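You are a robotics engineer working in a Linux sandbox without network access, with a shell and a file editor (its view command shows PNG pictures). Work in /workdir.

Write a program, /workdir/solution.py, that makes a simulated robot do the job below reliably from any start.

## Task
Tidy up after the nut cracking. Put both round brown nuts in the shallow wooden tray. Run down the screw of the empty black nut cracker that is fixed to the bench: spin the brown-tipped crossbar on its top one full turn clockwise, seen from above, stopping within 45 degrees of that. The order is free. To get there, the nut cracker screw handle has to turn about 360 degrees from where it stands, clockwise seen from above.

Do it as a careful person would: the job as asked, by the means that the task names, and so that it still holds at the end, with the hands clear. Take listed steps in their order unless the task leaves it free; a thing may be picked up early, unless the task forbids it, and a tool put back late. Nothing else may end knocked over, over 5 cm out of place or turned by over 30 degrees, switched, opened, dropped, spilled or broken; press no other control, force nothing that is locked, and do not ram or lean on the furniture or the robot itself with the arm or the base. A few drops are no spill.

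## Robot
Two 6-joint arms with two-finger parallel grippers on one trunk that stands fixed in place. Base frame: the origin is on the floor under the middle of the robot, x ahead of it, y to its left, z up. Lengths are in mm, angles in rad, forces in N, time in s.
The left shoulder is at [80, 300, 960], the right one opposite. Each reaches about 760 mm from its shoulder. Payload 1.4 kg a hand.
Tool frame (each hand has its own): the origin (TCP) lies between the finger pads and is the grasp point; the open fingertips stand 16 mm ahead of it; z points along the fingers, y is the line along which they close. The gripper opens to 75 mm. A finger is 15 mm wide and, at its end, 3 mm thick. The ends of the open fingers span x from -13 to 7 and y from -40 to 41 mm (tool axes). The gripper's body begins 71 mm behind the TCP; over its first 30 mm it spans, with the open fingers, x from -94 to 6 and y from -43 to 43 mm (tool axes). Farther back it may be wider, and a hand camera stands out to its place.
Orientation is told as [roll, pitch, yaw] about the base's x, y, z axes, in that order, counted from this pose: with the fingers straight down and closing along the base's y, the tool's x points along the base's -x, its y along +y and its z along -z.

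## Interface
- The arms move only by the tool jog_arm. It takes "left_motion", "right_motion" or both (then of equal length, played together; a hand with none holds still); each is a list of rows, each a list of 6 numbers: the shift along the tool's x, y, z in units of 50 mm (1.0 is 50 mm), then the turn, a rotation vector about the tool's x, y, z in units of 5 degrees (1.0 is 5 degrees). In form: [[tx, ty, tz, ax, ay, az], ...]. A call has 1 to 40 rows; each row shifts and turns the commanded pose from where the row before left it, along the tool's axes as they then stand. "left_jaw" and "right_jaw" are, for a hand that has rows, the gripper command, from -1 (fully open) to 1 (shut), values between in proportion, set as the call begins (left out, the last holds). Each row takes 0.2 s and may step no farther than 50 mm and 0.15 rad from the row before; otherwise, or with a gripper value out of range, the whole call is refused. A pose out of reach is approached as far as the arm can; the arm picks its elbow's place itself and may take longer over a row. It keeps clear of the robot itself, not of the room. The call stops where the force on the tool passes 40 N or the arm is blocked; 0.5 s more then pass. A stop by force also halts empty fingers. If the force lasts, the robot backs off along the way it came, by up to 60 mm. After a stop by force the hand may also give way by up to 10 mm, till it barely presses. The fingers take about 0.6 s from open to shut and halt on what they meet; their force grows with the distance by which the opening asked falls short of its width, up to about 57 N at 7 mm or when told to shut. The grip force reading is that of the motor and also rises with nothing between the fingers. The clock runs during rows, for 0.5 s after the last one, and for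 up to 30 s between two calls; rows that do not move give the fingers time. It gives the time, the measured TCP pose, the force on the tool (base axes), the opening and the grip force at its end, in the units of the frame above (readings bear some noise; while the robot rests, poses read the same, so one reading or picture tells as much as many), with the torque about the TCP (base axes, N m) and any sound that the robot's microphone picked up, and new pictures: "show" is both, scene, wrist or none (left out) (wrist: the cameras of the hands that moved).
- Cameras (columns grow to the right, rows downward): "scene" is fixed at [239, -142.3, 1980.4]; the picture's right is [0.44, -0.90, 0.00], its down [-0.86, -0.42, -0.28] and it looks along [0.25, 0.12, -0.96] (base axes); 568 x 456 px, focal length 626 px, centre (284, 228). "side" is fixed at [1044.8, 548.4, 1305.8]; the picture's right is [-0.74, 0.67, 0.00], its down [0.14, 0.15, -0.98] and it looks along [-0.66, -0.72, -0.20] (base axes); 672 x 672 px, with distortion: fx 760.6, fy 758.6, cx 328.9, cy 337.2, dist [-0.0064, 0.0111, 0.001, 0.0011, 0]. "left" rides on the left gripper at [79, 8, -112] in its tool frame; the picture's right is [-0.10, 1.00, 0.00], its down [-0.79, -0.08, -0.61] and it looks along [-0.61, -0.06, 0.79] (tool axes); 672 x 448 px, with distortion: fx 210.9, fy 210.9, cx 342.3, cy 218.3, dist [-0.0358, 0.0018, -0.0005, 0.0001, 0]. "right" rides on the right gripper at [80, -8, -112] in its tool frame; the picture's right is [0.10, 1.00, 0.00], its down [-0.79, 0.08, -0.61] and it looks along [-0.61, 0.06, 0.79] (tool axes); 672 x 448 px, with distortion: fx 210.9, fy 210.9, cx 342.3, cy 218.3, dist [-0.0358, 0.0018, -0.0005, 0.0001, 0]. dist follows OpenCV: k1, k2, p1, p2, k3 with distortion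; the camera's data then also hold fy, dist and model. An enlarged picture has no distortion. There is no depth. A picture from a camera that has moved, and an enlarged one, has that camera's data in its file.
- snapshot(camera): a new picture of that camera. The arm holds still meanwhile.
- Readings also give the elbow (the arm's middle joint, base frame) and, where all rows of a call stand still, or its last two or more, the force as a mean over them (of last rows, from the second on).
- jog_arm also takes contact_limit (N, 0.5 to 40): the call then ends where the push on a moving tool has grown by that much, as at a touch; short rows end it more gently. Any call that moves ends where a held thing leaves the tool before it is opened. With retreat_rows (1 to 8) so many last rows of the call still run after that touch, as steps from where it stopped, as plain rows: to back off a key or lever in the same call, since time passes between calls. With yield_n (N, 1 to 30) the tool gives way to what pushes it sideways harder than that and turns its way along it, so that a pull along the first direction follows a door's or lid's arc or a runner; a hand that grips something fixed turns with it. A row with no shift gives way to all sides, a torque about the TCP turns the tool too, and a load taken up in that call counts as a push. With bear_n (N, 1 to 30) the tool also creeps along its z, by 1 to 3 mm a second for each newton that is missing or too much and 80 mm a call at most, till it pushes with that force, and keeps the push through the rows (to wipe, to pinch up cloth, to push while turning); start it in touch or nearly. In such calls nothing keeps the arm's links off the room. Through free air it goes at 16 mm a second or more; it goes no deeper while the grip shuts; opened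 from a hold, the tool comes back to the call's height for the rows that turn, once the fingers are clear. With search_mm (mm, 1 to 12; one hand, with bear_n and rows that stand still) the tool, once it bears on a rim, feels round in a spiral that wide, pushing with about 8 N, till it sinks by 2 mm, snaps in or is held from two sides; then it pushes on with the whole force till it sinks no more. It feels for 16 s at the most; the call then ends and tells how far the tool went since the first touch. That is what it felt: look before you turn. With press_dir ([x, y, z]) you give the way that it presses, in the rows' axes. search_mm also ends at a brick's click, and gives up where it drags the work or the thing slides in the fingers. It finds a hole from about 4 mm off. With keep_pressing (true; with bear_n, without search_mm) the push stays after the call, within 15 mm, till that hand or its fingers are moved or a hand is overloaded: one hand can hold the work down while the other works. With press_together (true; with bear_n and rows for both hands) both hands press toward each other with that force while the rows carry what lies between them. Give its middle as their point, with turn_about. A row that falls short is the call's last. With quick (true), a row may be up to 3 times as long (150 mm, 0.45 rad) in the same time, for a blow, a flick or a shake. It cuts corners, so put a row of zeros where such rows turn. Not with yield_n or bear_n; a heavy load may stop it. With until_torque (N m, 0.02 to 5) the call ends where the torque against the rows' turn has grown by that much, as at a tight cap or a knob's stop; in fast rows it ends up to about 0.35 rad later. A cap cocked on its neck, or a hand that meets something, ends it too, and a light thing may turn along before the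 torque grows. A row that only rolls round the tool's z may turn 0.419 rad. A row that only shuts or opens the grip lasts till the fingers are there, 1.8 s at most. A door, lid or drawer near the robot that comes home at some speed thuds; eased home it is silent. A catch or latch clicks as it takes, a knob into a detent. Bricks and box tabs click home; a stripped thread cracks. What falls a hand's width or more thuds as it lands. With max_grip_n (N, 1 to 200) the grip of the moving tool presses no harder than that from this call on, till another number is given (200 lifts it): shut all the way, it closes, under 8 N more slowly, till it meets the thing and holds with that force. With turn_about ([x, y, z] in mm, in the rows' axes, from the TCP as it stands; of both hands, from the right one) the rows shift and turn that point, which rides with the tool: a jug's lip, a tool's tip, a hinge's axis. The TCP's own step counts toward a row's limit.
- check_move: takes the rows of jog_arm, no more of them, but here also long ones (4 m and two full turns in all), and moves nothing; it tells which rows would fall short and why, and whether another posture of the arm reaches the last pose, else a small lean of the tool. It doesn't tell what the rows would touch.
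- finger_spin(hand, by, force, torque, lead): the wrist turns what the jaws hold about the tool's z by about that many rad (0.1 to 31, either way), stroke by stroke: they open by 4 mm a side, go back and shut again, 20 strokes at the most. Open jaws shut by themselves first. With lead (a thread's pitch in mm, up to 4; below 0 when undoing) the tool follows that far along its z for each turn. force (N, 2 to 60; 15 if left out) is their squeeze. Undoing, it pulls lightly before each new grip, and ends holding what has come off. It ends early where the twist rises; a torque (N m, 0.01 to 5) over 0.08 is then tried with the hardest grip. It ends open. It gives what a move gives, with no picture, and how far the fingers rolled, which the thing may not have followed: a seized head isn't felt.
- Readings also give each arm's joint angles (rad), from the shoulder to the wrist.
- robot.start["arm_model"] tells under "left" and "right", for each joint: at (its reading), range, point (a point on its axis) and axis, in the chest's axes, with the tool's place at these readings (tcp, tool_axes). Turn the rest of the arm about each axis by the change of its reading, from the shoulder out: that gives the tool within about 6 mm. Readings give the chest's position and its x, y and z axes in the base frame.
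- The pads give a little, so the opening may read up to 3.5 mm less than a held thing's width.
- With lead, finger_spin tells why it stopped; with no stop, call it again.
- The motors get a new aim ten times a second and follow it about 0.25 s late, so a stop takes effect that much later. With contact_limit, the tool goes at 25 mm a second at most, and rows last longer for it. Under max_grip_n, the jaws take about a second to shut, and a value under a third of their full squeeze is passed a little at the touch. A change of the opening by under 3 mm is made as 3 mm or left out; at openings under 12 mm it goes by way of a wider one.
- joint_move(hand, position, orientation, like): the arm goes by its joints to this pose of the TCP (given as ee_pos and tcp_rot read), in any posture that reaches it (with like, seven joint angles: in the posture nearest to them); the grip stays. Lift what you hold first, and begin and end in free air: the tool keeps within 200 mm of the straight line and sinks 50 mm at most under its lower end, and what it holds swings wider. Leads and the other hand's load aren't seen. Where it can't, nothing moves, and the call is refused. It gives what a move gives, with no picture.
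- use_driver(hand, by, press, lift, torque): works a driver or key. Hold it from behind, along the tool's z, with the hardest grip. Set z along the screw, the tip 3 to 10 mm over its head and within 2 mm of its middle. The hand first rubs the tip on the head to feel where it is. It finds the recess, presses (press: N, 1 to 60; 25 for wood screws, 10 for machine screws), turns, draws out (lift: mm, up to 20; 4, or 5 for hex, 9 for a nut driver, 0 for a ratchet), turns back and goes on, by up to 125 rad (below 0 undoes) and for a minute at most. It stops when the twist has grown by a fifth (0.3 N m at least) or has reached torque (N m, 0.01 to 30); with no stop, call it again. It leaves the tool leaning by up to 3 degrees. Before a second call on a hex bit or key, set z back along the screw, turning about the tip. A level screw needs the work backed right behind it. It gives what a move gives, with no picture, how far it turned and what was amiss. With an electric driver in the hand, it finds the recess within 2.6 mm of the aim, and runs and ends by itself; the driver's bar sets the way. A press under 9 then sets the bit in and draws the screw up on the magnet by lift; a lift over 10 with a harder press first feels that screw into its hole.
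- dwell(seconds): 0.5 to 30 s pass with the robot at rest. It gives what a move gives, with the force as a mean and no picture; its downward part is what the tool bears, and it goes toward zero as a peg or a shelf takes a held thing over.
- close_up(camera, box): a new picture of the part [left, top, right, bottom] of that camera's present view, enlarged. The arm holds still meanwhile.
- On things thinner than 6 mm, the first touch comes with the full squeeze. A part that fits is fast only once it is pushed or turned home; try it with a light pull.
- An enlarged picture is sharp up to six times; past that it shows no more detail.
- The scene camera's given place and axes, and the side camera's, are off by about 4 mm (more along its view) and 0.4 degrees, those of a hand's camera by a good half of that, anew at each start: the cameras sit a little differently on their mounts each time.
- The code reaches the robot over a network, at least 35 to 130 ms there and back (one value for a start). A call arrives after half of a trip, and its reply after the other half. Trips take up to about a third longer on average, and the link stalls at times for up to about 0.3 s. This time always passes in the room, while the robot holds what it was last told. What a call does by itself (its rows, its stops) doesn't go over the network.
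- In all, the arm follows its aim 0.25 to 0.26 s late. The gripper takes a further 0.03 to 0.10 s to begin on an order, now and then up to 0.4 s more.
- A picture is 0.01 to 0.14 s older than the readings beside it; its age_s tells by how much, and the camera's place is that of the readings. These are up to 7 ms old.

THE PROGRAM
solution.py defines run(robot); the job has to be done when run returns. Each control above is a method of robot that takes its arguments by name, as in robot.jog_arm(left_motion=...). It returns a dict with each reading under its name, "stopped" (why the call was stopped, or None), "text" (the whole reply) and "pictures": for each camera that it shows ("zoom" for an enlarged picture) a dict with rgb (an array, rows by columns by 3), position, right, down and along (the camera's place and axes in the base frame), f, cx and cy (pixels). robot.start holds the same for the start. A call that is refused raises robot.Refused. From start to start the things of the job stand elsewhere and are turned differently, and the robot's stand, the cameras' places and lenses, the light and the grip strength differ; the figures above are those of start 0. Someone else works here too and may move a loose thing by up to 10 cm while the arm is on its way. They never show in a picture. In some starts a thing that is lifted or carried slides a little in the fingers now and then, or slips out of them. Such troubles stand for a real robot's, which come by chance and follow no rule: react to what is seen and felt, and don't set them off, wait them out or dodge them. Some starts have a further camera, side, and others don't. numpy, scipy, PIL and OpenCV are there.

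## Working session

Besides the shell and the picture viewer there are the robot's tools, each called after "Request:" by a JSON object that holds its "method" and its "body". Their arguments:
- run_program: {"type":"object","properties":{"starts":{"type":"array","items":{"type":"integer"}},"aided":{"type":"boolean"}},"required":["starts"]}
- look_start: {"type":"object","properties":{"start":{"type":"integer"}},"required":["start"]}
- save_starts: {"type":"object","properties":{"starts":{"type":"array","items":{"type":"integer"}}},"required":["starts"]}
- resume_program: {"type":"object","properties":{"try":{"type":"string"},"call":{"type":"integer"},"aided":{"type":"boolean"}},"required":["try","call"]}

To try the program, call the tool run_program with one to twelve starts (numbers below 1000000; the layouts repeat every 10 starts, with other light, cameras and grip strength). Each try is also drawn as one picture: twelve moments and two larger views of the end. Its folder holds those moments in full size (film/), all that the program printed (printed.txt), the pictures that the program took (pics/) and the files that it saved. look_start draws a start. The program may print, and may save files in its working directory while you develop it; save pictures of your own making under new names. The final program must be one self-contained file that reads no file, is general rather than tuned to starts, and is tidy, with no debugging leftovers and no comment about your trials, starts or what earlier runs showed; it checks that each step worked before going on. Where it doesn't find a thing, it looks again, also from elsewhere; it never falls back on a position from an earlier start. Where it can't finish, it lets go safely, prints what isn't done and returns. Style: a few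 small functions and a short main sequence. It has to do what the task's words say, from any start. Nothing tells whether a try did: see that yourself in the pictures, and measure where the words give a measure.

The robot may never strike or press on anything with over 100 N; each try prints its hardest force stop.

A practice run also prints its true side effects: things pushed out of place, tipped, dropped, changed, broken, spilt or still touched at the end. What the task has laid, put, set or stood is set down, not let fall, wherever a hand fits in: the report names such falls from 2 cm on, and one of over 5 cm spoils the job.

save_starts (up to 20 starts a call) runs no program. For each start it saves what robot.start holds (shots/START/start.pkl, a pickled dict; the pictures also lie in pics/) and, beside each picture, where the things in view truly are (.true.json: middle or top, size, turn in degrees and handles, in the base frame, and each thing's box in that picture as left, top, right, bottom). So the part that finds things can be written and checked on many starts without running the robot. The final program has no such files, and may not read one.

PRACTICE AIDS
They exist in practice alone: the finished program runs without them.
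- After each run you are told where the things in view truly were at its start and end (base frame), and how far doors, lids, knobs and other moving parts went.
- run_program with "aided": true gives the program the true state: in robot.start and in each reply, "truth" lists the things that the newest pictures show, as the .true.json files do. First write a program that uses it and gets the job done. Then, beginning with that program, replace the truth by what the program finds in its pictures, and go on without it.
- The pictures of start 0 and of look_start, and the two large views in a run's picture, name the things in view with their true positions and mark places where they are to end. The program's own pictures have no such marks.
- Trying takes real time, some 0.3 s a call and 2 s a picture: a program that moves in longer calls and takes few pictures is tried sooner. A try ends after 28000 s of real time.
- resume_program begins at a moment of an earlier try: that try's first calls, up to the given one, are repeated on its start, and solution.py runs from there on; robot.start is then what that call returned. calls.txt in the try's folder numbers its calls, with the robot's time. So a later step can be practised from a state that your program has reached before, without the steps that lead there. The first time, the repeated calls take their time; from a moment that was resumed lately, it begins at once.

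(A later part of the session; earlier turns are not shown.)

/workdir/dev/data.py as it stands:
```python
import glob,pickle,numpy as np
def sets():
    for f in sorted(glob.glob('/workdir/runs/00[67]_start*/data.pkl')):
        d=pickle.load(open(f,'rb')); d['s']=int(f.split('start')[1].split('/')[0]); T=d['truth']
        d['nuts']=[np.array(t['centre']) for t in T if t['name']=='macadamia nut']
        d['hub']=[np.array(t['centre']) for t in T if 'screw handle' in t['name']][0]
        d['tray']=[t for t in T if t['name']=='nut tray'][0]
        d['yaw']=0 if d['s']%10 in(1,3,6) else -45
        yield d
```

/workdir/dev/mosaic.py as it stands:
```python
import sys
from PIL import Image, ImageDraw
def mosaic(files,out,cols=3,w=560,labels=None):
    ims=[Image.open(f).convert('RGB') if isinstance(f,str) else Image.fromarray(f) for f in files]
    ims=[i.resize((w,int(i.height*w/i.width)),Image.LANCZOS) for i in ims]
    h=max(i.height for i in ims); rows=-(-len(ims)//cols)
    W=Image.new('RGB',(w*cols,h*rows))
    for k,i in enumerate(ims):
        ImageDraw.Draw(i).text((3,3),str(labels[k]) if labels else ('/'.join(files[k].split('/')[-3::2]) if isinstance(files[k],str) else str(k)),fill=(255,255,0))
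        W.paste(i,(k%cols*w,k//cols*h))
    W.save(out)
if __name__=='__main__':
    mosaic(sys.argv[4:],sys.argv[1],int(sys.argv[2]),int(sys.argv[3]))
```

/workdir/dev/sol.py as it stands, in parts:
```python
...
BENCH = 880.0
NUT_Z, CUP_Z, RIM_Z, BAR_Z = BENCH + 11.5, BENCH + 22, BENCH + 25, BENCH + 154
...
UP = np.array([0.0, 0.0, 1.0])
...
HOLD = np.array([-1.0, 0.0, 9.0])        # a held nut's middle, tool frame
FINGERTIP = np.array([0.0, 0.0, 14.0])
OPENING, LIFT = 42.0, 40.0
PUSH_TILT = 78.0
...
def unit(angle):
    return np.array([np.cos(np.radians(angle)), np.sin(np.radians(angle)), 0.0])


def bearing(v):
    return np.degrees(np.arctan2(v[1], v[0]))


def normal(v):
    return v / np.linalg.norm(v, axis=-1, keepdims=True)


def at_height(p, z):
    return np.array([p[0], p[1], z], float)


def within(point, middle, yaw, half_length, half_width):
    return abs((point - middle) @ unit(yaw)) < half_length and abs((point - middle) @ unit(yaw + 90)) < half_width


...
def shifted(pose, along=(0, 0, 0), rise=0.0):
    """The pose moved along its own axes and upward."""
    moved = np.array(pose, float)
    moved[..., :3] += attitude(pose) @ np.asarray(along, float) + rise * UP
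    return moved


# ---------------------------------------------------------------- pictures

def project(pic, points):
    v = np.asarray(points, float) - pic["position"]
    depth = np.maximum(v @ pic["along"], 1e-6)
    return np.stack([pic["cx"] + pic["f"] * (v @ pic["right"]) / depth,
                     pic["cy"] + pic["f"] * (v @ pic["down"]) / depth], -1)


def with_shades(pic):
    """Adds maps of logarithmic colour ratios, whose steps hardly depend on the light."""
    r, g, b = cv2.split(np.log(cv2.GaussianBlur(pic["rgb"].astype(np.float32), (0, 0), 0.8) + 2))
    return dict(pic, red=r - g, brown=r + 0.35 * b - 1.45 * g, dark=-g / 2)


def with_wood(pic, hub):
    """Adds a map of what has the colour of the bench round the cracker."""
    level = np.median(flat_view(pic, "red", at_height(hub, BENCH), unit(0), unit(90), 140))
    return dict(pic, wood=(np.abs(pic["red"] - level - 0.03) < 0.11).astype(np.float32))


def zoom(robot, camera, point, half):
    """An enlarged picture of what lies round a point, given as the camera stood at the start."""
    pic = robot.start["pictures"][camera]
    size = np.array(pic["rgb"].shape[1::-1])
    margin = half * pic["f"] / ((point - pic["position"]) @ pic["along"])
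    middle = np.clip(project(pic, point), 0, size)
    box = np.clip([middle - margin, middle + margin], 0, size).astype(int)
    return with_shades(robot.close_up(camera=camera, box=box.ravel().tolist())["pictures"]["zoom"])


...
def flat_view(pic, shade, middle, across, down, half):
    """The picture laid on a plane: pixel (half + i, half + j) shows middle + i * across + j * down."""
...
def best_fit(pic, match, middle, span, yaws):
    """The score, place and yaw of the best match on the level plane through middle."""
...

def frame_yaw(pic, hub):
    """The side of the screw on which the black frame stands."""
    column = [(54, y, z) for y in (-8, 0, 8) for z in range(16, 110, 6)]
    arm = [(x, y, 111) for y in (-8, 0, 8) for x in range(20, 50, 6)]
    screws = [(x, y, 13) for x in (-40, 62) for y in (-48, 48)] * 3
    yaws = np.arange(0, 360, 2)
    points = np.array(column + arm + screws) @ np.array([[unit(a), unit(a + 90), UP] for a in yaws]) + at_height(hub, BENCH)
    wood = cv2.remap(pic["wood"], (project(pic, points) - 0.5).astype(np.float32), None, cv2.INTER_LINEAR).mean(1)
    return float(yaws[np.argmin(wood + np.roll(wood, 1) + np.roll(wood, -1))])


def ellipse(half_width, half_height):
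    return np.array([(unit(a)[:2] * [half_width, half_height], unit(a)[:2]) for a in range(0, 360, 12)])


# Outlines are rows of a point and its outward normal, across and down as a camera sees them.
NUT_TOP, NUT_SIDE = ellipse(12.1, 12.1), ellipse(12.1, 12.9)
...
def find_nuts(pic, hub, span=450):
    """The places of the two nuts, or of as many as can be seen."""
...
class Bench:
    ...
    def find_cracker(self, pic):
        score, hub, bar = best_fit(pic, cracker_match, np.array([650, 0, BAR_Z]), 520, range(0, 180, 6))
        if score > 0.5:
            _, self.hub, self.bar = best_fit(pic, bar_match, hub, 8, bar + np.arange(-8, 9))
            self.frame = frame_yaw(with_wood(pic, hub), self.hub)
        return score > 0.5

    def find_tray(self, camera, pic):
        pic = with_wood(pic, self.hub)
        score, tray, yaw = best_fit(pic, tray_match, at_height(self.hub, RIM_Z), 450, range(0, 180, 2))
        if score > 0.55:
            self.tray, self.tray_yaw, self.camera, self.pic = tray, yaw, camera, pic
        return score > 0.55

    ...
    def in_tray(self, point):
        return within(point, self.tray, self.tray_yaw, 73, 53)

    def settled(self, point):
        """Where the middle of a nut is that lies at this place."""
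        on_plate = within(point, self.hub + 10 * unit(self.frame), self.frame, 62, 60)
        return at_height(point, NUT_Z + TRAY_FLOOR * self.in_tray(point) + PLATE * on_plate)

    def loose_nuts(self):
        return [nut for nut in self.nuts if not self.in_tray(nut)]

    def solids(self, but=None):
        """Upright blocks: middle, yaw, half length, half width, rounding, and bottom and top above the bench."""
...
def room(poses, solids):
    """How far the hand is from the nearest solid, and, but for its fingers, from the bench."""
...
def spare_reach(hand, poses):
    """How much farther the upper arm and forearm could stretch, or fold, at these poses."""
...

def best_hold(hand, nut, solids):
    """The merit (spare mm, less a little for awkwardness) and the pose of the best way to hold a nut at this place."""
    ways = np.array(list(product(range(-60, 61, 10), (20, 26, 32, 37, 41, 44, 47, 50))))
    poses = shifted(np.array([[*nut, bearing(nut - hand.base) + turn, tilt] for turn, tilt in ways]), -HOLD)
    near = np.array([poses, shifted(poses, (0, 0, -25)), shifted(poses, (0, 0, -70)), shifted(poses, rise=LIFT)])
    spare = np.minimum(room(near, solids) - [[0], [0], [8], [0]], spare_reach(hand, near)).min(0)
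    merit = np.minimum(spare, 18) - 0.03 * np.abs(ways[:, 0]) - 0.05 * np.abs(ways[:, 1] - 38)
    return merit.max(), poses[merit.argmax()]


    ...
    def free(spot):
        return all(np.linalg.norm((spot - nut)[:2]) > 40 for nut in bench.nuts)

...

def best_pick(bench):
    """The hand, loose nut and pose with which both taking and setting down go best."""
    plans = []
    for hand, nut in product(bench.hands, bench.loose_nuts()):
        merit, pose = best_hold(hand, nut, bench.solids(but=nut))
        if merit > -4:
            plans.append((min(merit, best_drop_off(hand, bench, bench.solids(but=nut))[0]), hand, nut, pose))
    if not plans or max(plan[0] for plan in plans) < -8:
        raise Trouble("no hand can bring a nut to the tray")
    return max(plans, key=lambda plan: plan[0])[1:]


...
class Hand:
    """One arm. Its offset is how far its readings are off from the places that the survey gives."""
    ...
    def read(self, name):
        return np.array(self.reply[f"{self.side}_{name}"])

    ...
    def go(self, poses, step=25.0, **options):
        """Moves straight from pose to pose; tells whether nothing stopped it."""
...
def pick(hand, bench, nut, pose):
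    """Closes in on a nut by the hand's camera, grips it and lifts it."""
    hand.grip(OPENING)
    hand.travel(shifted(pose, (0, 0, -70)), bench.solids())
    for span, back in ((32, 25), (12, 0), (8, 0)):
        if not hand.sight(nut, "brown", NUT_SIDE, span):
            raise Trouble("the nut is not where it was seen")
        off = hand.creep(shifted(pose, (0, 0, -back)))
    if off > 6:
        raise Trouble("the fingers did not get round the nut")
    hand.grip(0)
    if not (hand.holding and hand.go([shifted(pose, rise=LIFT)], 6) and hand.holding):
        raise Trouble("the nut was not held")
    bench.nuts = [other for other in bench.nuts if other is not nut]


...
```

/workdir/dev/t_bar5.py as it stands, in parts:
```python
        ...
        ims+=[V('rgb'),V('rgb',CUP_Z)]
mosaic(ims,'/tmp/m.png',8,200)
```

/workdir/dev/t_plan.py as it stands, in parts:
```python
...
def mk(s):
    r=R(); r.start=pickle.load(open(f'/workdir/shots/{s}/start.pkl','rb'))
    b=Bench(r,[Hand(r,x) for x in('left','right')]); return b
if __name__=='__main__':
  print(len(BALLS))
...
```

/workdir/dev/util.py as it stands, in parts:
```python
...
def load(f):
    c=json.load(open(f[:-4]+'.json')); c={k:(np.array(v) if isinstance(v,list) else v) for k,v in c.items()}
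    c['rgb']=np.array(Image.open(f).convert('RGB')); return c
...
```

```bash
cd /workdir/dev; python3 - <<'E'
s=open('sol.py').read()
a=s.index('def best_hold'); b=s.index('def best_pick')
s=s[:a]+'''def best_hold(hand, nut, solids, from_above=False):
    """The merit (spare mm, less a little for awkwardness) and the pose of the best way to a nut's place.

    The hand comes along its fingers, or straight from above.
    """
    ways = np.array(list(product(range(-60, 61, 10), (20, 26, 32, 37, 41, 44, 47, 50))))
    poses = shifted(np.array([[*nut, bearing(nut - hand.base) + turn, tilt] for turn, tilt in ways]), -HOLD)
    near = np.array([shifted(poses, rise=0.6 * d) if from_above else shifted(poses, (0, 0, -d)) for d in (0, 30, 70)])
    spare = np.minimum(room(near, solids) - [[0], [0], [8]], spare_reach(hand, near)).min(0)
    merit = np.minimum(spare, 18) - 0.03 * np.abs(ways[:, 0]) - 0.05 * np.abs(ways[:, 1] - 38)
    return merit.max(), poses[merit.argmax()]


def best_tray_spot(hand, bench, solids):
    """The merit and pose for setting a nut in the tray; the first leaves a good place, beside or before it, free."""
    offsets = np.array([x * unit(bench.tray_yaw) + y * unit(bench.tray_yaw + 90)
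                        for x, y in product(range(-45, 46, 15), range(-24, 25, 12))])
    merits, poses = zip(*(best_hold(hand, bench.settled(bench.tray + off), solids, True) for off in offsets))
    merits = merits - 0.03 * np.linalg.norm(offsets, axis=1)
    inside = [nut for nut in bench.nuts if bench.in_tray(nut)]
    for nut in inside:
        merits[np.linalg.norm((bench.tray + offsets - nut)[:, :2], axis=1) < 35] = -99
    if not inside:
        apart, outward = offsets[:, None] - offsets, bearing(bench.tray - hand.base)
        fits = (np.abs(apart @ unit(outward + 90)) > 44) | (apart @ unit(outward) > 44)
        merits = np.minimum(merits, np.where(fits, merits, -99).max(1)) + 0.01 * merits
    return merits.max(), poses[merits.argmax()]


def best_drop_off(hand, bench, solids):
    """The merit and pose for setting a nut down: in the tray, or else on the bench for the other hand."""
    options = [best_tray_spot(hand, bench, solids)]
    other, = (h for h in bench.hands if h is not hand)
    if options[0][0] < 6:
        onward = best_tray_spot(other, bench, solids)[0]
        for radius, angle in product((105, 125, 145), range(0, 360, 12)):
            spot = at_height(bench.hub + radius * unit(angle), NUT_Z)
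            bare = flat_view(bench.pic, "wood", at_height(spot, BENCH), unit(0), unit(90), 25).mean() > 0.9
            if bare and not within(spot, bench.tray, bench.tray_yaw, 105, 85):
                merit, pose = best_hold(hand, spot, solids, True)
                options.append((min(merit, best_hold(other, spot, solids)[0], onward) - 6, pose))
    return max(options, key=lambda option: option[0])


'''+s[b:]
a=s.index('def frame_yaw'); b=s.index('def ellipse')
s=s[:a]+'''def frame_yaw(pic, hub):
    """The side of the screw on which the black frame hides the most wood; cup and screw count neither way."""
    foot, wood = at_height(hub, BENCH), pic["wood"].copy()
    for radius, low, high in ((43, 10, 30), (18, 30, 165)):
        rims = [foot + radius * unit(a) + z * UP for a in range(0, 360, 20) for z in (low, high)]
        cv2.fillConvexPoly(wood, cv2.convexHull(project(pic, rims).astype(np.int32)), 0.5)
    column = [(54, y, z) for y in (-8, 0, 8) for z in range(16, 110, 6)]
    arm = [(x, y, 111) for y in (-8, 0, 8) for x in range(20, 50, 6)]
    screws = [(x, y, 13) for x in (-40, 62) for y in (-48, 48)] * 3
    yaws = np.arange(0, 360, 2)
    points = foot + np.array(column + arm + screws) @ np.array([[unit(a), unit(a + 90), UP] for a in yaws])
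    seen = cv2.remap(wood, (project(pic, points) - 0.5).astype(np.float32), None, cv2.INTER_LINEAR).mean(1)
    return float(yaws[np.argmin(seen + np.roll(seen, 1) + np.roll(seen, -1))])


'''+s[b:]
s=s.replace("hand.go([shifted(pose, rise=LIFT)], 6)","hand.go([shifted(pose, (0, 0, -LIFT / np.cos(np.radians(pose[4]))))], 6)")
open('sol.py','w').write(s)
E
cat > t_frame.py <<'E'
from sol import *
from data import sets
import pickle
from mosaic import mosaic
def raw():
    for s in range(80):
        d=pickle.load(open(f'/workdir/shots/{s}/start.pkl','rb')); 
        hub={0:(636,-141),1:(700,0),2:(601,-177),3:(500,350),4:(566,-141),5:(636,-212),6:(700,-100),7:(707,-71),8:(601,-106),9:(566,-141)}[s%10]
        yield dict(s=s,pano=d['pictures']['scene'],hub=np.array([*hub,1035.]),yaw=0 if s%10 in(1,3,6) else -45)
if __name__=='__main__':
  ims=[];lab=[]
  for d in [*sets(),*raw()]:
    p=with_shades(d['pano']); s,h,y=best_fit(p,cracker_match,at_height(d['hub'],BAR_Z),25,range(0,180,6)); s2,h,y=best_fit(p,bar_match,h,8,y+np.arange(-8,9))
    p=with_wood(p,h); e=(frame_yaw(p,h)-d['yaw']+180)%360-180
    print(d['s'],e,end=' | ')
    if abs(e)>8:
        ims+=[flat_view(p,'rgb',at_height(h,950),unit(0),unit(-90),150),np.repeat(flat_view(p,'wood',at_height(h,950),unit(0),unit(-90),150)[...,None]*255,3,2).astype('u1')];lab+=[d['s'],e]
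  if ims: mosaic(ims,'/tmp/m.png',6,260,lab)
E
python3 t_frame.py; timeout 500 python3 t_plan.py | cut -c1-150
```

```text
1 -2.0 | 3 0.0 | 12 -5.0 | 17 -1.0 | 20 -1.0 | 33 2.0 | 41 0.0 | 43 -96.0 | 44 -1.0 | 46 -2.0 | 48 -3.0 | 55 -1.0 | 63 2.0 | 67 -1.0 | 0 1.0 | 1 0.0 | 2 1.0 | 3 0.0 | 4 -1.0 | 5 -5.0 | 6 -4.0 | 7 1.0 | 8 -5.0 | 9 -1.0 | 10 -1.0 | 11 -4.0 | 12 -5.0 | 13 -2.0 | 14 -1.0 | 15 1.0 | 16 0.0 | 17 3.0 | 18 3.0 | 19 1.0 | 20 1.0 | 21 -2.0 | 22 3.0 | 23 -2.0 | 24 -3.0 | 25 -1.0 | 26 2.0 | 27 3.0 | 28 5.0 | 29 3.0 | 30 1.0 | 31 -2.0 | 32 1.0 | 33 -4.0 | 34 -1.0 | 35 -1.0 | 36 -8.0 | 37 1.0 | 38 -1.0 | 39 3.0 | 40 -1.0 | 41 0.0 | 42 13.0 | 43 88.0 | 44 3.0 | 45 1.0 | 46 -2.0 | 47 -1.0 | 48 3.0 | 49 -1.0 | 50 1.0 | 51 0.0 | 52 -5.0 | 53 -4.0 | 54 1.0 | 55 3.0 | 56 6.0 | 57 3.0 | 58 -3.0 | 59 -1.0 | 60 3.0 | 61 0.0 | 62 1.0 | 63 -2.0 | 64 -1.0 | 65 1.0 | 66 -2.0 | 67 -1.0 | 68 -1.0 | 69 -1.0 | 70 3.0 | 71 -2.0 | 72 -1.0 | 73 -2.0 | 74 5.0 | 75 -3.0 | 76 -2.0 | 77 -1.0 | 78 -1.0 | 79 -1.0 | 69
1 hub [ 4. -7. -1.] 46.0 358.0 tray [ 3. -3. 13.] [array([ 2., -6.,  0.]), array([ 1., -6.,  0.])] 7s
     left [625. -14. 897.  -9.  47.] 7.3 room 8 reach 8 -> [694. 135. 901. -15.  50.] 5.6 room 10 reach 19 True 9.6s
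     right [ 581. -113.  898.   20.   37.] 17.9 room 40 reach 64 -> [601.  32. 897.  32.  47.] 7.0 room 14 reach 28 False 4.1s
     left [601.  36. 898.  -6.  41.] 17.2 room 19 reach 27 -> [650. 135. 902.  -5.  44.] 13.0 room 15 reach 34 True 2.6s
3 hub [ 1. -4. -1.] 45.0 0.0 tray [ -0. -11.  13.] [array([ 0., -7.,  0.]), array([-1., -5.,  0.])] 5s
     left [363. 285. 898.  -3.  37.] 17.9 room 40 reach 104 -> [475. 476. 903.  23.  37.] 15.3 room 25 reach 157 True 4.7s
     left [430. 247. 897.  22.  44.] 16.8 room 18 reach 151 -> [463. 516. 904.  89.  20.] 10.1 room 16 reach 58 True 2.6s
12 hub [-2.  0. -1.] 0.0 310.0 tray [-3. -2. 13.] [array([-5., -1.,  0.]), array([-5., -2.,  0.])] 6s
     left [ 439. -110.  898.  -47.   37.] 17.9 room 40 reach 59 -> [582.  17. 902. -28.  41.] 14.4 room 24 reach 42 True 1.8s
     left [ 412. -200.  898.  -55.   41.] 17.9 room 30 reach 26 -> [585.  68. 902. -24.  41.] 10.5 room 12 reach 60 True 3.0s
17 hub [-1. 12. -1.] 0.0 314.0 tray [-5.  8. 13.] [array([-5., 10.,  0.]), array([-4., 10.,  0.])] 6s
     left [613.   1. 897. -28.  44.] 17.7 room 22 reach 22 -> [676. 153. 901. -13.  47.] 11.7 room 18 reach 29 True 5.0s
     right [ 642. -112.  898.   48.   41.] 5.5 room 7 reach 8 -> [596. -35. 897. -14.  47.] 0.6 room 14 reach 27 False 4.2s
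     left [597. -33. 897. -32.  44.] 17.7 room 22 reach 18 -> [651. 113. 902.  -7.  44.] 6.6 room 8 reach 27 True 2.8s
20 hub [-4.  2. -1.] 0.0 314.0 tray [-5.  3. 13.] [array([-7.,  6.,  0.]), array([-7.,  5.,  0.])] 6s
     left [ 467. -116.  898.  -46.   37.] 17.9 room 27 reach 37 -> [575. -22. 902. -22.  44.] 16.6 room 18 reach 39 True 1.8s
     right [ 505. -218.  898.   10.   37.] 17.9 room 40 reach 158 -> [532. -11. 903.  -9.  37.] 16.3 room 19 reach 35 True 1.1s
33 hub [ 9. 14. -1.] 43.0 2.0 tray [ 7.  9. 13.] [array([ 4., 10.,  0.]), array([ 4., 10.,  0.])] 5s
     left [367. 301. 898.   0.  37.] 17.9 room 40 reach 107 -> [482. 495. 903.  25.  37.] 15.3 room 25 reach 144 True 4.8s
     left [434. 264. 897.   5.  44.] 17.4 room 18 reach 134 -> [471. 536. 904.  90.  20.] 10.2 room 17 reach 43 True 2.6s
41 hub [-6.  7. -1.] 47.0 0.0 tray [-11.   7.  13.] [array([-9.,  5.,  0.]), array([-10.,   5.,   0.])] 6s
     left [570. -96. 897. -38.  47.] 13.6 room 14 reach 18 -> [680. 134. 901. -15.  50.] 9.4 room 10 reach 33 True 5.0s
     left [614.  -4. 897.   2.  47.] 9.4 room 11 reach 11 -> [636. 146. 902.  -5.  41.] 14.9 room 16 reach 38 True 2.7s
43 hub [ 8. 15. -1.] 44.0 264.0 tray [ 9. 11. 13.] [array([ 7., 12.,  0.]), array([ 7., 14.,  0.])] 5s
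     left [370. 303. 898.   1.  37.] 17.9 room 40 reach 109 -> [484. 497. 903.  25.  37.] 15.3 room 25 reach 141 True 3.7s
     left [440. 264. 898.  55.  37.] 13.9 room 16 reach 157 -> [472. 537. 904.  90.  20.] 10.1 room 16 reach 42 True 2.0s
44 hub [10.  1. -1.] 0.0 314.0 tray [10.  0. 13.] [array([9., 2., 0.]), array([8., 4., 0.])] 6s
     right [473. -21. 898.  34.  37.] 17.9 room 40 reach 115 -> [651. -15. 901.  26.  50.] 1.1 room 3 reach 18 True 9.3s
     left [ 477. -179.  897.  -29.   47.] 8.0 room 10 reach 19 -> [628.  22. 901. -16.  47.] 6.7 room 8 reach 27 True 2.6s
46 hub [ 0.  2. -1.] 45.0 358.0 tray [ 3. -0. 13.] [array([-1.,  0.,  0.]), array([-2.,  1.,  0.])] 6s
     left [599.   5. 898. -29.  41.] 17.9 room 30 reach 23 -> [611. 233. 903. -27.  32.] 15.5 room 18 reach 34 True 5.6s
     right [ 564. -151.  898.   16.   37.] 17.9 room 40 reach 90 -> [593. -27. 898.  27.  41.] 10.1 room 30 reach 38 False 5.0s
     left [593. -21. 897. -31.  44.] 17.7 room 22 reach 28 -> [588. 272. 903. -43.  32.] 16.1 room 19 reach 42 True 3.0s
48 hub [-7. -1. -1.] 0.0 312.0 tray [-8. -3. 13.] [array([-10.,  -3.,   0.]), array([-10.,  -1.,   0.])] 6s
     left [473. -35. 898. -39.  37.] 17.9 room 40 reach 85 -> [633.  30. 901. -35.  47.] 11.8 room 13 reach 27 True 3.3s
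     left [ 459. -170.  898.  -50.   41.] 17.9 room 30 reach 21 -> [610.  69. 902. -53.  44.] 16.0 room 18 reach 32 True 1.1s
55 hub [ 1.  7. -1.] -1.0 314.0 tray [-0.  8. 13.] [array([-1.,  9.,  0.]), array([-1.,  7.,  0.])] 6s
     right [ 555. -136.  898.    8.   41.] 17.6 room 23 reach 109 -> [649. -23. 901.  35.  50.] 0.6 room 8 reach 21 True 9.3s
     right [496. -69. 898.  28.  37.] 17.9 room 40 reach 120 -> [669. -65. 901.  31.  50.] 0.6 room 2 reach 20 True 5.6s
63 hub [-2. -9. -1.] 45.0 2.0 tray [ -5. -16.  13.] [array([ -4., -15.,   0.]), array([ -4., -13.,   0.])] 5s
     left [359. 277. 898.  -4.  37.] 17.9 room 40 reach 102 -> [470. 471. 903.  23.  37.] 15.3 room 25 reach 162 True 4.7s
     left [426. 239. 897.  21.  44.] 16.8 room 21 reach 149 -> [459. 511. 904.  88.  20.] 11.7 room 16 reach 64 True 2.5s
67 hub [ 0. -4. -1.] 0.0 314.0 tray [ 0. -5. 13.] [array([-4., -3.,  0.]), array([-2., -4.,  0.])] 6s
     left [614. -12. 897. -29.  44.] 14.3 room 22 reach 15 -> [660. 116. 901. -17.  47.] 9.5 room 12 reach 34 True 4.3s
     right [ 643. -126.  898.   47.   41.] 4.1 room 5 reach 11 -> [597. -51. 897. -16.  47.] -1.6 room 14 reach 32 False 3.7s
     left [598. -49. 897. -33.  47.] 13.6 room 14 reach 22 -> [675. 159. 901. -23.  47.] 4.4 room 6 reach 29 True 5.5s
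```

View /tmp/m.png

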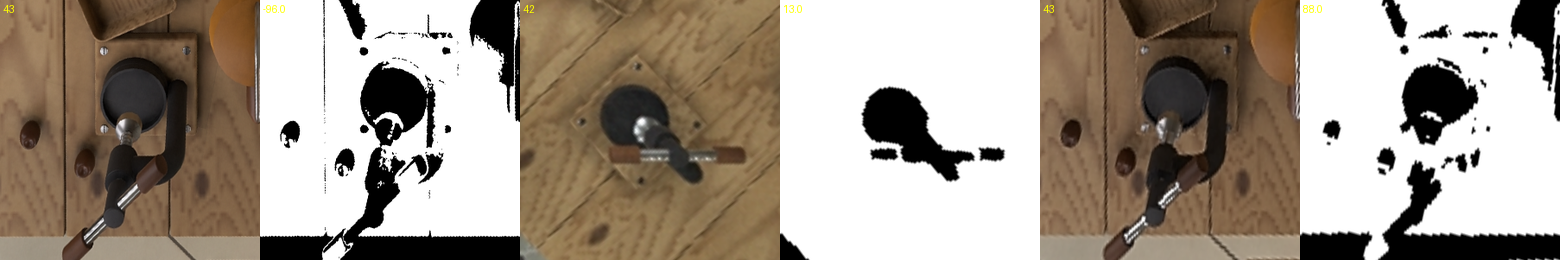

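```bash
cd /workdir/dev; python3 - <<'E'
s=open('sol.py').read()
a=s.index('def with_wood'); b=s.index('def zoom')
s=s[:a]+'''def with_wood(pic, hub):
    """Adds a map of what has the colour of the bench round the cracker."""
    red, dark = (pic[shade] - np.median(flat_view(pic, shade, at_height(hub, BENCH), unit(0), unit(90), 140))
                 for shade in ("red", "dark"))
    return dict(pic, wood=((-0.08 < red) & (red < 0.14) & (dark < 0.35 + 3 * red)).astype(np.float32))


'''+s[b:]
open('sol.py','w').write(s)
E
python3 t_frame.py
cat > t_lim.py <<'E'
from t_plan import *
import sol
from data import sets
names='plate cup post column arm bar w0 w1 w2 w3 nutA nutB'.split()
def why(pose,solids):
    out=[]
    full=sol.BALLS
    for nm,s in [('bench',[])]+[(n,[s]) for n,s in zip(names,solids)]:
        g=[]
        for b in full:
            sol.BALLS=b[None].copy(); 
            r=room(pose,s); r0=room(pose,[])
            g.append(r if (nm=='bench' or r<r0) else 99)
        sol.BALLS=full
        if min(g)<15: out.append((nm,round(float(min(g))),full[np.argmin(g)][:3].round().tolist()))
    return out
for d in sets():
    if d['s'] not in (44,55,67,1): continue
    b=mk(d['s']); p=with_shades(d['pano'])
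    b.find_cracker(p); b.find_tray('scene',p); b.nuts=[b.settled(n) for n in find_nuts(p,b.hub)]
    print(d['s'],b.tray,b.tray_yaw)
    for k in range(5):
        if not b.loose_nuts(): break
        h,n,pose=best_pick(b); print('  pick',h.side,pose,why(pose,b.solids(but=n)))
        b.nuts=[o for o in b.nuts if o is not n]
        m2,p2=best_drop_off(h,b,b.solids()); spot=shifted(p2,HOLD)[:3]
        print('  put',p2,round(m2,1),why(p2,b.solids()),why(shifted(p2,rise=42),b.solids()),spare_reach(h,np.array([p2,shifted(p2,rise=42)])))
        b.nuts.append(spot)
E
python3 t_lim.py
```

```text
1 0.0 | 3 0.0 | 12 -3.0 | 17 -1.0 | 20 -1.0 | 33 0.0 | 41 0.0 | 43 0.0 | 44 -1.0 | 46 -2.0 | 48 -3.0 | 55 -1.0 | 63 2.0 | 67 -1.0 | 0 -1.0 | 1 0.0 | 2 -1.0 | 3 -2.0 | 4 -1.0 | 5 -1.0 | 6 -2.0 | 7 1.0 | 8 -1.0 | 9 -1.0 | 10 -1.0 | 11 0.0 | 12 -1.0 | 13 -2.0 | 14 -1.0 | 15 -3.0 | 16 0.0 | 17 1.0 | 18 -1.0 | 19 -3.0 | 20 -1.0 | 21 -2.0 | 22 -1.0 | 23 0.0 | 24 -3.0 | 25 -1.0 | 26 0.0 | 27 -1.0 | 28 1.0 | 29 -1.0 | 30 -1.0 | 31 0.0 | 32 -1.0 | 33 -2.0 | 34 -1.0 | 35 -1.0 | 36 0.0 | 37 1.0 | 38 -1.0 | 39 -1.0 | 40 -3.0 | 41 0.0 | 42 -3.0 | 43 0.0 | 44 -1.0 | 45 -1.0 | 46 0.0 | 47 -1.0 | 48 -1.0 | 49 1.0 | 50 -1.0 | 51 -2.0 | 52 -3.0 | 53 -2.0 | 54 -1.0 | 55 -1.0 | 56 0.0 | 57 -1.0 | 58 -1.0 | 59 1.0 | 60 -1.0 | 61 0.0 | 62 -3.0 | 63 -2.0 | 64 -1.0 | 65 -1.0 | 66 -2.0 | 67 -1.0 | 68 -3.0 | 69 -1.0 | 70 -1.0 | 71 -2.0 | 72 1.0 | 73 0.0 | 74 1.0 | 75 -1.0 | 76 -2.0 | 77 1.0 | 78 -1.0 | 79 -1.0 | 1 [686. 134. 905.] 178.0
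  pick left [625. -14. 897.  -9.  47.] [('bench', 14, [88.0, -8.0, -118.0]), ('plate', 8, [-5.0, 22.0, 14.0])]
  put [694. 135. 901. -15.  50.] 5.6 [('bench', 10, [88.0, -8.0, -118.0]), ('w3', 15, [0.0, 27.0, -20.0])] [] [19.  7.]
  pick right [ 581. -113.  898.   20.   37.] []
  put [601.  32. 897.  32.  47.] 7.0 [('bench', 14, [88.0, -8.0, -118.0])] [] [28. 15.]
  pick left [601.  36. 898.  -6.  41.] []
  put [650. 135. 902.  -5.  44.] 13.0 [('w0', 15, [0.0, -27.0, -20.0])] [] [34. 20.]
44 [661.   0. 905.] 164.0
  pick right [473. -21. 898.  34.  37.] []
  put [651. -15. 901.  26.  50.] 1.1 [('bench', 10, [88.0, -8.0, -118.0]), ('w1', 3, [0.0, -27.0, -20.0])] [] [18.  6.]
  pick left [ 477. -179.  897.  -29.   47.] [('bench', 14, [88.0, -8.0, -118.0]), ('plate', 11, [-5.0, 22.0, 14.0]), ('bar', 10, [-83.0, 31.0, -73.0])]
  put [628.  22. 901. -16.  47.] 6.7 [('w0', 14, [-1.0, 29.0, -32.0]), ('w3', 8, [2.0, 26.0, -9.0]), ('nutA', 9, [-5.0, -22.0, 14.0])] [] [27. 13.]
55 [684. -34. 905.] 130.0
  pick right [ 555. -136.  898.    8.   41.] []
  put [649. -23. 901.  35.  50.] 0.6 [('bench', 10, [88.0, -8.0, -118.0]), ('w0', 8, [0.0, 27.0, -20.0]), ('w1', 9, [0.0, -27.0, -20.0])] [] [21.  8.]
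  pick right [496. -69. 898.  28.  37.] []
  put [669. -65. 901.  31.  50.] 0.6 [('bench', 10, [88.0, -8.0, -118.0]), ('w1', 2, [0.0, -27.0, -20.0]), ('nutA', 8, [-12.0, 23.0, 6.0])] [] [20.  7.]
67 [683. 124. 905.] 72.0
  pick left [614. -12. 897. -29.  44.] []
  put [660. 116. 901. -17.  47.] 9.5 [('w1', 12, [0.0, 27.0, -20.0])] [] [34. 20.]
  pick right [ 643. -126.  898.   47.   41.] [('plate', 5, [-5.0, -22.0, 14.0]), ('bar', 10, [-83.0, 31.0, -73.0])]
  put [597. -51. 897. -16.  47.] -1.6 [('bench', 14, [88.0, -8.0, -118.0])] [] [32. 19.]
  pick left [598. -49. 897. -33.  47.] [('bench', 14, [88.0, -8.0, -118.0])]
  put [675. 159. 901. -23.  47.] 4.4 [('w0', 9, [0.0, 27.0, -20.0]), ('w1', 11, [0.0, -27.0, -20.0]), ('nutA', 6, [-12.0, -23.0, 6.0])] [] [29. 15.]
```

```bash
cd /workdir/dev; python3 - <<'E'
s=open('sol.py').read()
s=s.replace("OPENING, LIFT = 42.0, 40.0","OPENING, LIFT = 38.0, 40.0")
s=s.replace("spare_reach(hand, near)).min(0)","spare_reach(hand, near) + [[0], [5], [10]]).min(0)")
open('sol.py','w').write(s)
E
cat > shim.py <<'E'


# ---- DEV SHIM
np.set_printoptions(suppress=True, precision=1, linewidth=220)
import pickle as _pk
_LOG=open('log.txt','w'); _N=[0]
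def _p(*a): print(*a,file=_LOG,flush=True)
_jog=Hand.jog
def _j(self,rows,**o):
    r=_jog(self,rows,**o); R=self.reply
    ex=[k for k in R if 'reach' in k]
    _p(f"   {R['t']:.0f} {self.side[0]} n{len(rows)}",self.pose,'w%.1f g%.0f'%(self.read('gripper_width'),self.read('finger_force')),'F',self.read('contact_force').round(),{k:v for k,v in o.items() if k=='contact_limit'} or '',R['stopped'] or '',ex or '')
    return r
Hand.jog=_j
_go=Hand.go
def _g(self,poses,*a,**o):
    _p('  go',np.array(poses[0]) if len(poses)>1 else '',np.array(poses[-1])); return _go(self,poses,*a,**o)
Hand.go=_g
_of=outline_fit
def outline_fit(pic,shade,guess,outline,span,sizes=(1.0,),rolls=(0,)):
    r=_of(pic,shade,guess,outline,span,sizes,rolls)
    if len(sizes)>1:
        _N[0]+=1; _p(f' SIGHT{_N[0]} {r[0]:.2f}',r[1]-guess,'dist %.0f'%np.linalg.norm(r[1]-pic['position']))
        ray=normal(r[1]-pic['position']); a=normal(np.cross(ray,UP)); b=np.cross(ray,a); k=3 if shade=='brown' else 2
        im=flat_view(pic,'rgb',r[1],a/k,b/k,130).copy()
        for q,_ in outline: cv2.circle(im,tuple((130+k*q).astype(int)),1,(0,255,0),-1)
        cv2.imwrite(f'sight{_N[0]:02d}.jpg',im[...,::-1])
    return r
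_pan=panorama
def panorama(robot,camera,n=3):
    p=_pan(robot,camera,n); _N[0]+=1
    _pk.dump({k:(cv2.imencode('.png',v)[1] if k=='rgb' else v) for k,v in p.items() if k not in('red','brown','dark')},open(f'pano{_N[0]:02d}_{camera}.pkl','wb')); return p
_bf=best_fit
def best_fit(pic,match,*a):
    r=_bf(pic,match,*a); _p(' FIT',match.__name__,round(r[0],2),r[1],r[2]); return r
def _wrap(cls,name,show):
    f=getattr(cls,name)
    def g(self,*a,**k):
        r=f(self,*a,**k); _p(name.upper(),show(self,r)); return r
    setattr(cls,name,g)
_wrap(Bench,'survey',lambda b,r:(b.hub,b.bar,b.frame,b.tray,b.tray_yaw,b.nuts))
_wrap(Bench,'follow_bar',lambda b,r:(b.bar,b.turned))
_wrap(Bench,'tray_moved',lambda b,r:r)
_wrap(Hand,'sight',lambda h,r:(r,h.offset))
_cc=np.corrcoef
def _c(a,b):
    r=_cc(a,b); _p(' corr %.2f n %d'%(r[0,1],len(a))); return r
np.corrcoef=_c
_pb=push_bar
def push_bar(hand,bench,start,end):
    _p('PUSH',hand.side,round(start),round(end)); return _pb(hand,bench,start,end)
E
cat > build.sh <<'E'
cat /workdir/dev/sol.py /workdir/dev/shim.py > /workdir/solution.py
E
sh build.sh
```

```text
(no output)
```

Request:
{"method": "run_program", "body": {"starts": [0], "aided": true}}

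```text
start 0: the program ran to its end; ended at 311 s after 173 calls; force stops 1, the hardest at 44 N; side effects: none; picture: runs/008_start0/film.png
truly, at the start (base frame, mm): macadamia nut middle [518.0, -223.0, 891.0], turned -173.0 degrees; nut tray middle [558.0, -19.0, 892.0], turned 164.0 degrees; macadamia nut middle [478.0, -125.0, 891.0], turned -121.0 degrees; nut cracker screw handle middle [636.0, -141.0, 1035.0], turned to 45.0 degrees (shut 0.0, open 900.0); nut cracker screw foot middle [636.0, -141.0, 947.0], slid to 1.0 (shut -1.0, open 21.0); meter clear key middle [432.0, -695.0, 1071.0], slid to -0.0 (shut 0.0, open 3.0); rechargeable battery middle [777.0, 70.0, 887.0], turned -140.0 degrees
truly, at the end (base frame, mm): macadamia nut middle [542.0, -15.0, 895.0], turned 178.0 degrees; nut tray middle [558.0, -19.0, 892.0], turned 164.0 degrees; macadamia nut middle [583.0, -24.0, 895.0], turned -111.0 degrees; nut cracker screw handle middle [636.0, -141.0, 1035.0], turned to 396.3 degrees (shut 0.0, open 900.0); nut cracker screw foot middle [636.0, -141.0, 939.0], slid to 8.8 (shut -1.0, open 21.0); meter clear key middle [432.0, -695.0, 1071.0], slid to -0.0 (shut 0.0, open 3.0); meter seven key middle [432.0, -695.0, 1104.0], slid to -0.0 (shut 0.0, open 3.0); meter four key middle [432.0, -695.0, 1137.0], slid to -0.0 (shut 0.0, open 3.0); meter zero key middle [407.0, -719.0, 1071.0], slid to -0.0 (shut 0.0, open 3.0); meter eight key middle [407.0, -719.0, 1104.0], slid to -0.0 (shut 0.0, open 3.0); meter one key middle [432.0, -695.0, 1170.0], slid to -0.0 (shut 0.0, open 3.0)
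truly, parts that move: nut cracker screw handle turns from 0 (shut) to 900 (open) degrees: 45 at the start, 45 to 407.9 on the way, 396.3 at the end; nut cracker screw foot slides from -1 (shut) to 21 (open) mm: 1 at the start, 1 to 9.1 on the way, 8.8 at the end; meter clear key slides from 0 (shut) to 3 (open) mm: -0 at the start, -0 to -0 on the way, -0 at the end; meter seven key slides from 0 (shut) to 3 (open) mm: -0 at the start, -0 to -0 on the way, -0 at the end; meter zero key slides from 0 (shut) to 3 (open) mm: -0 at the start, -0 to -0 on the way, -0 at the end; meter four key slides from 0 (shut) to 3 (open) mm: -0 at the start, -0 to -0 on the way, -0 at the end; meter eight key slides from 0 (shut) to 3 (open) mm: -0 at the start, -0 to -0 on the way, -0 at the end; meter one key slides from 0 (shut) to 3 (open) mm: -0 at the start, -0 to -0 on the way, -0 at the end
Trying again: the fingers did not get round the nut
```

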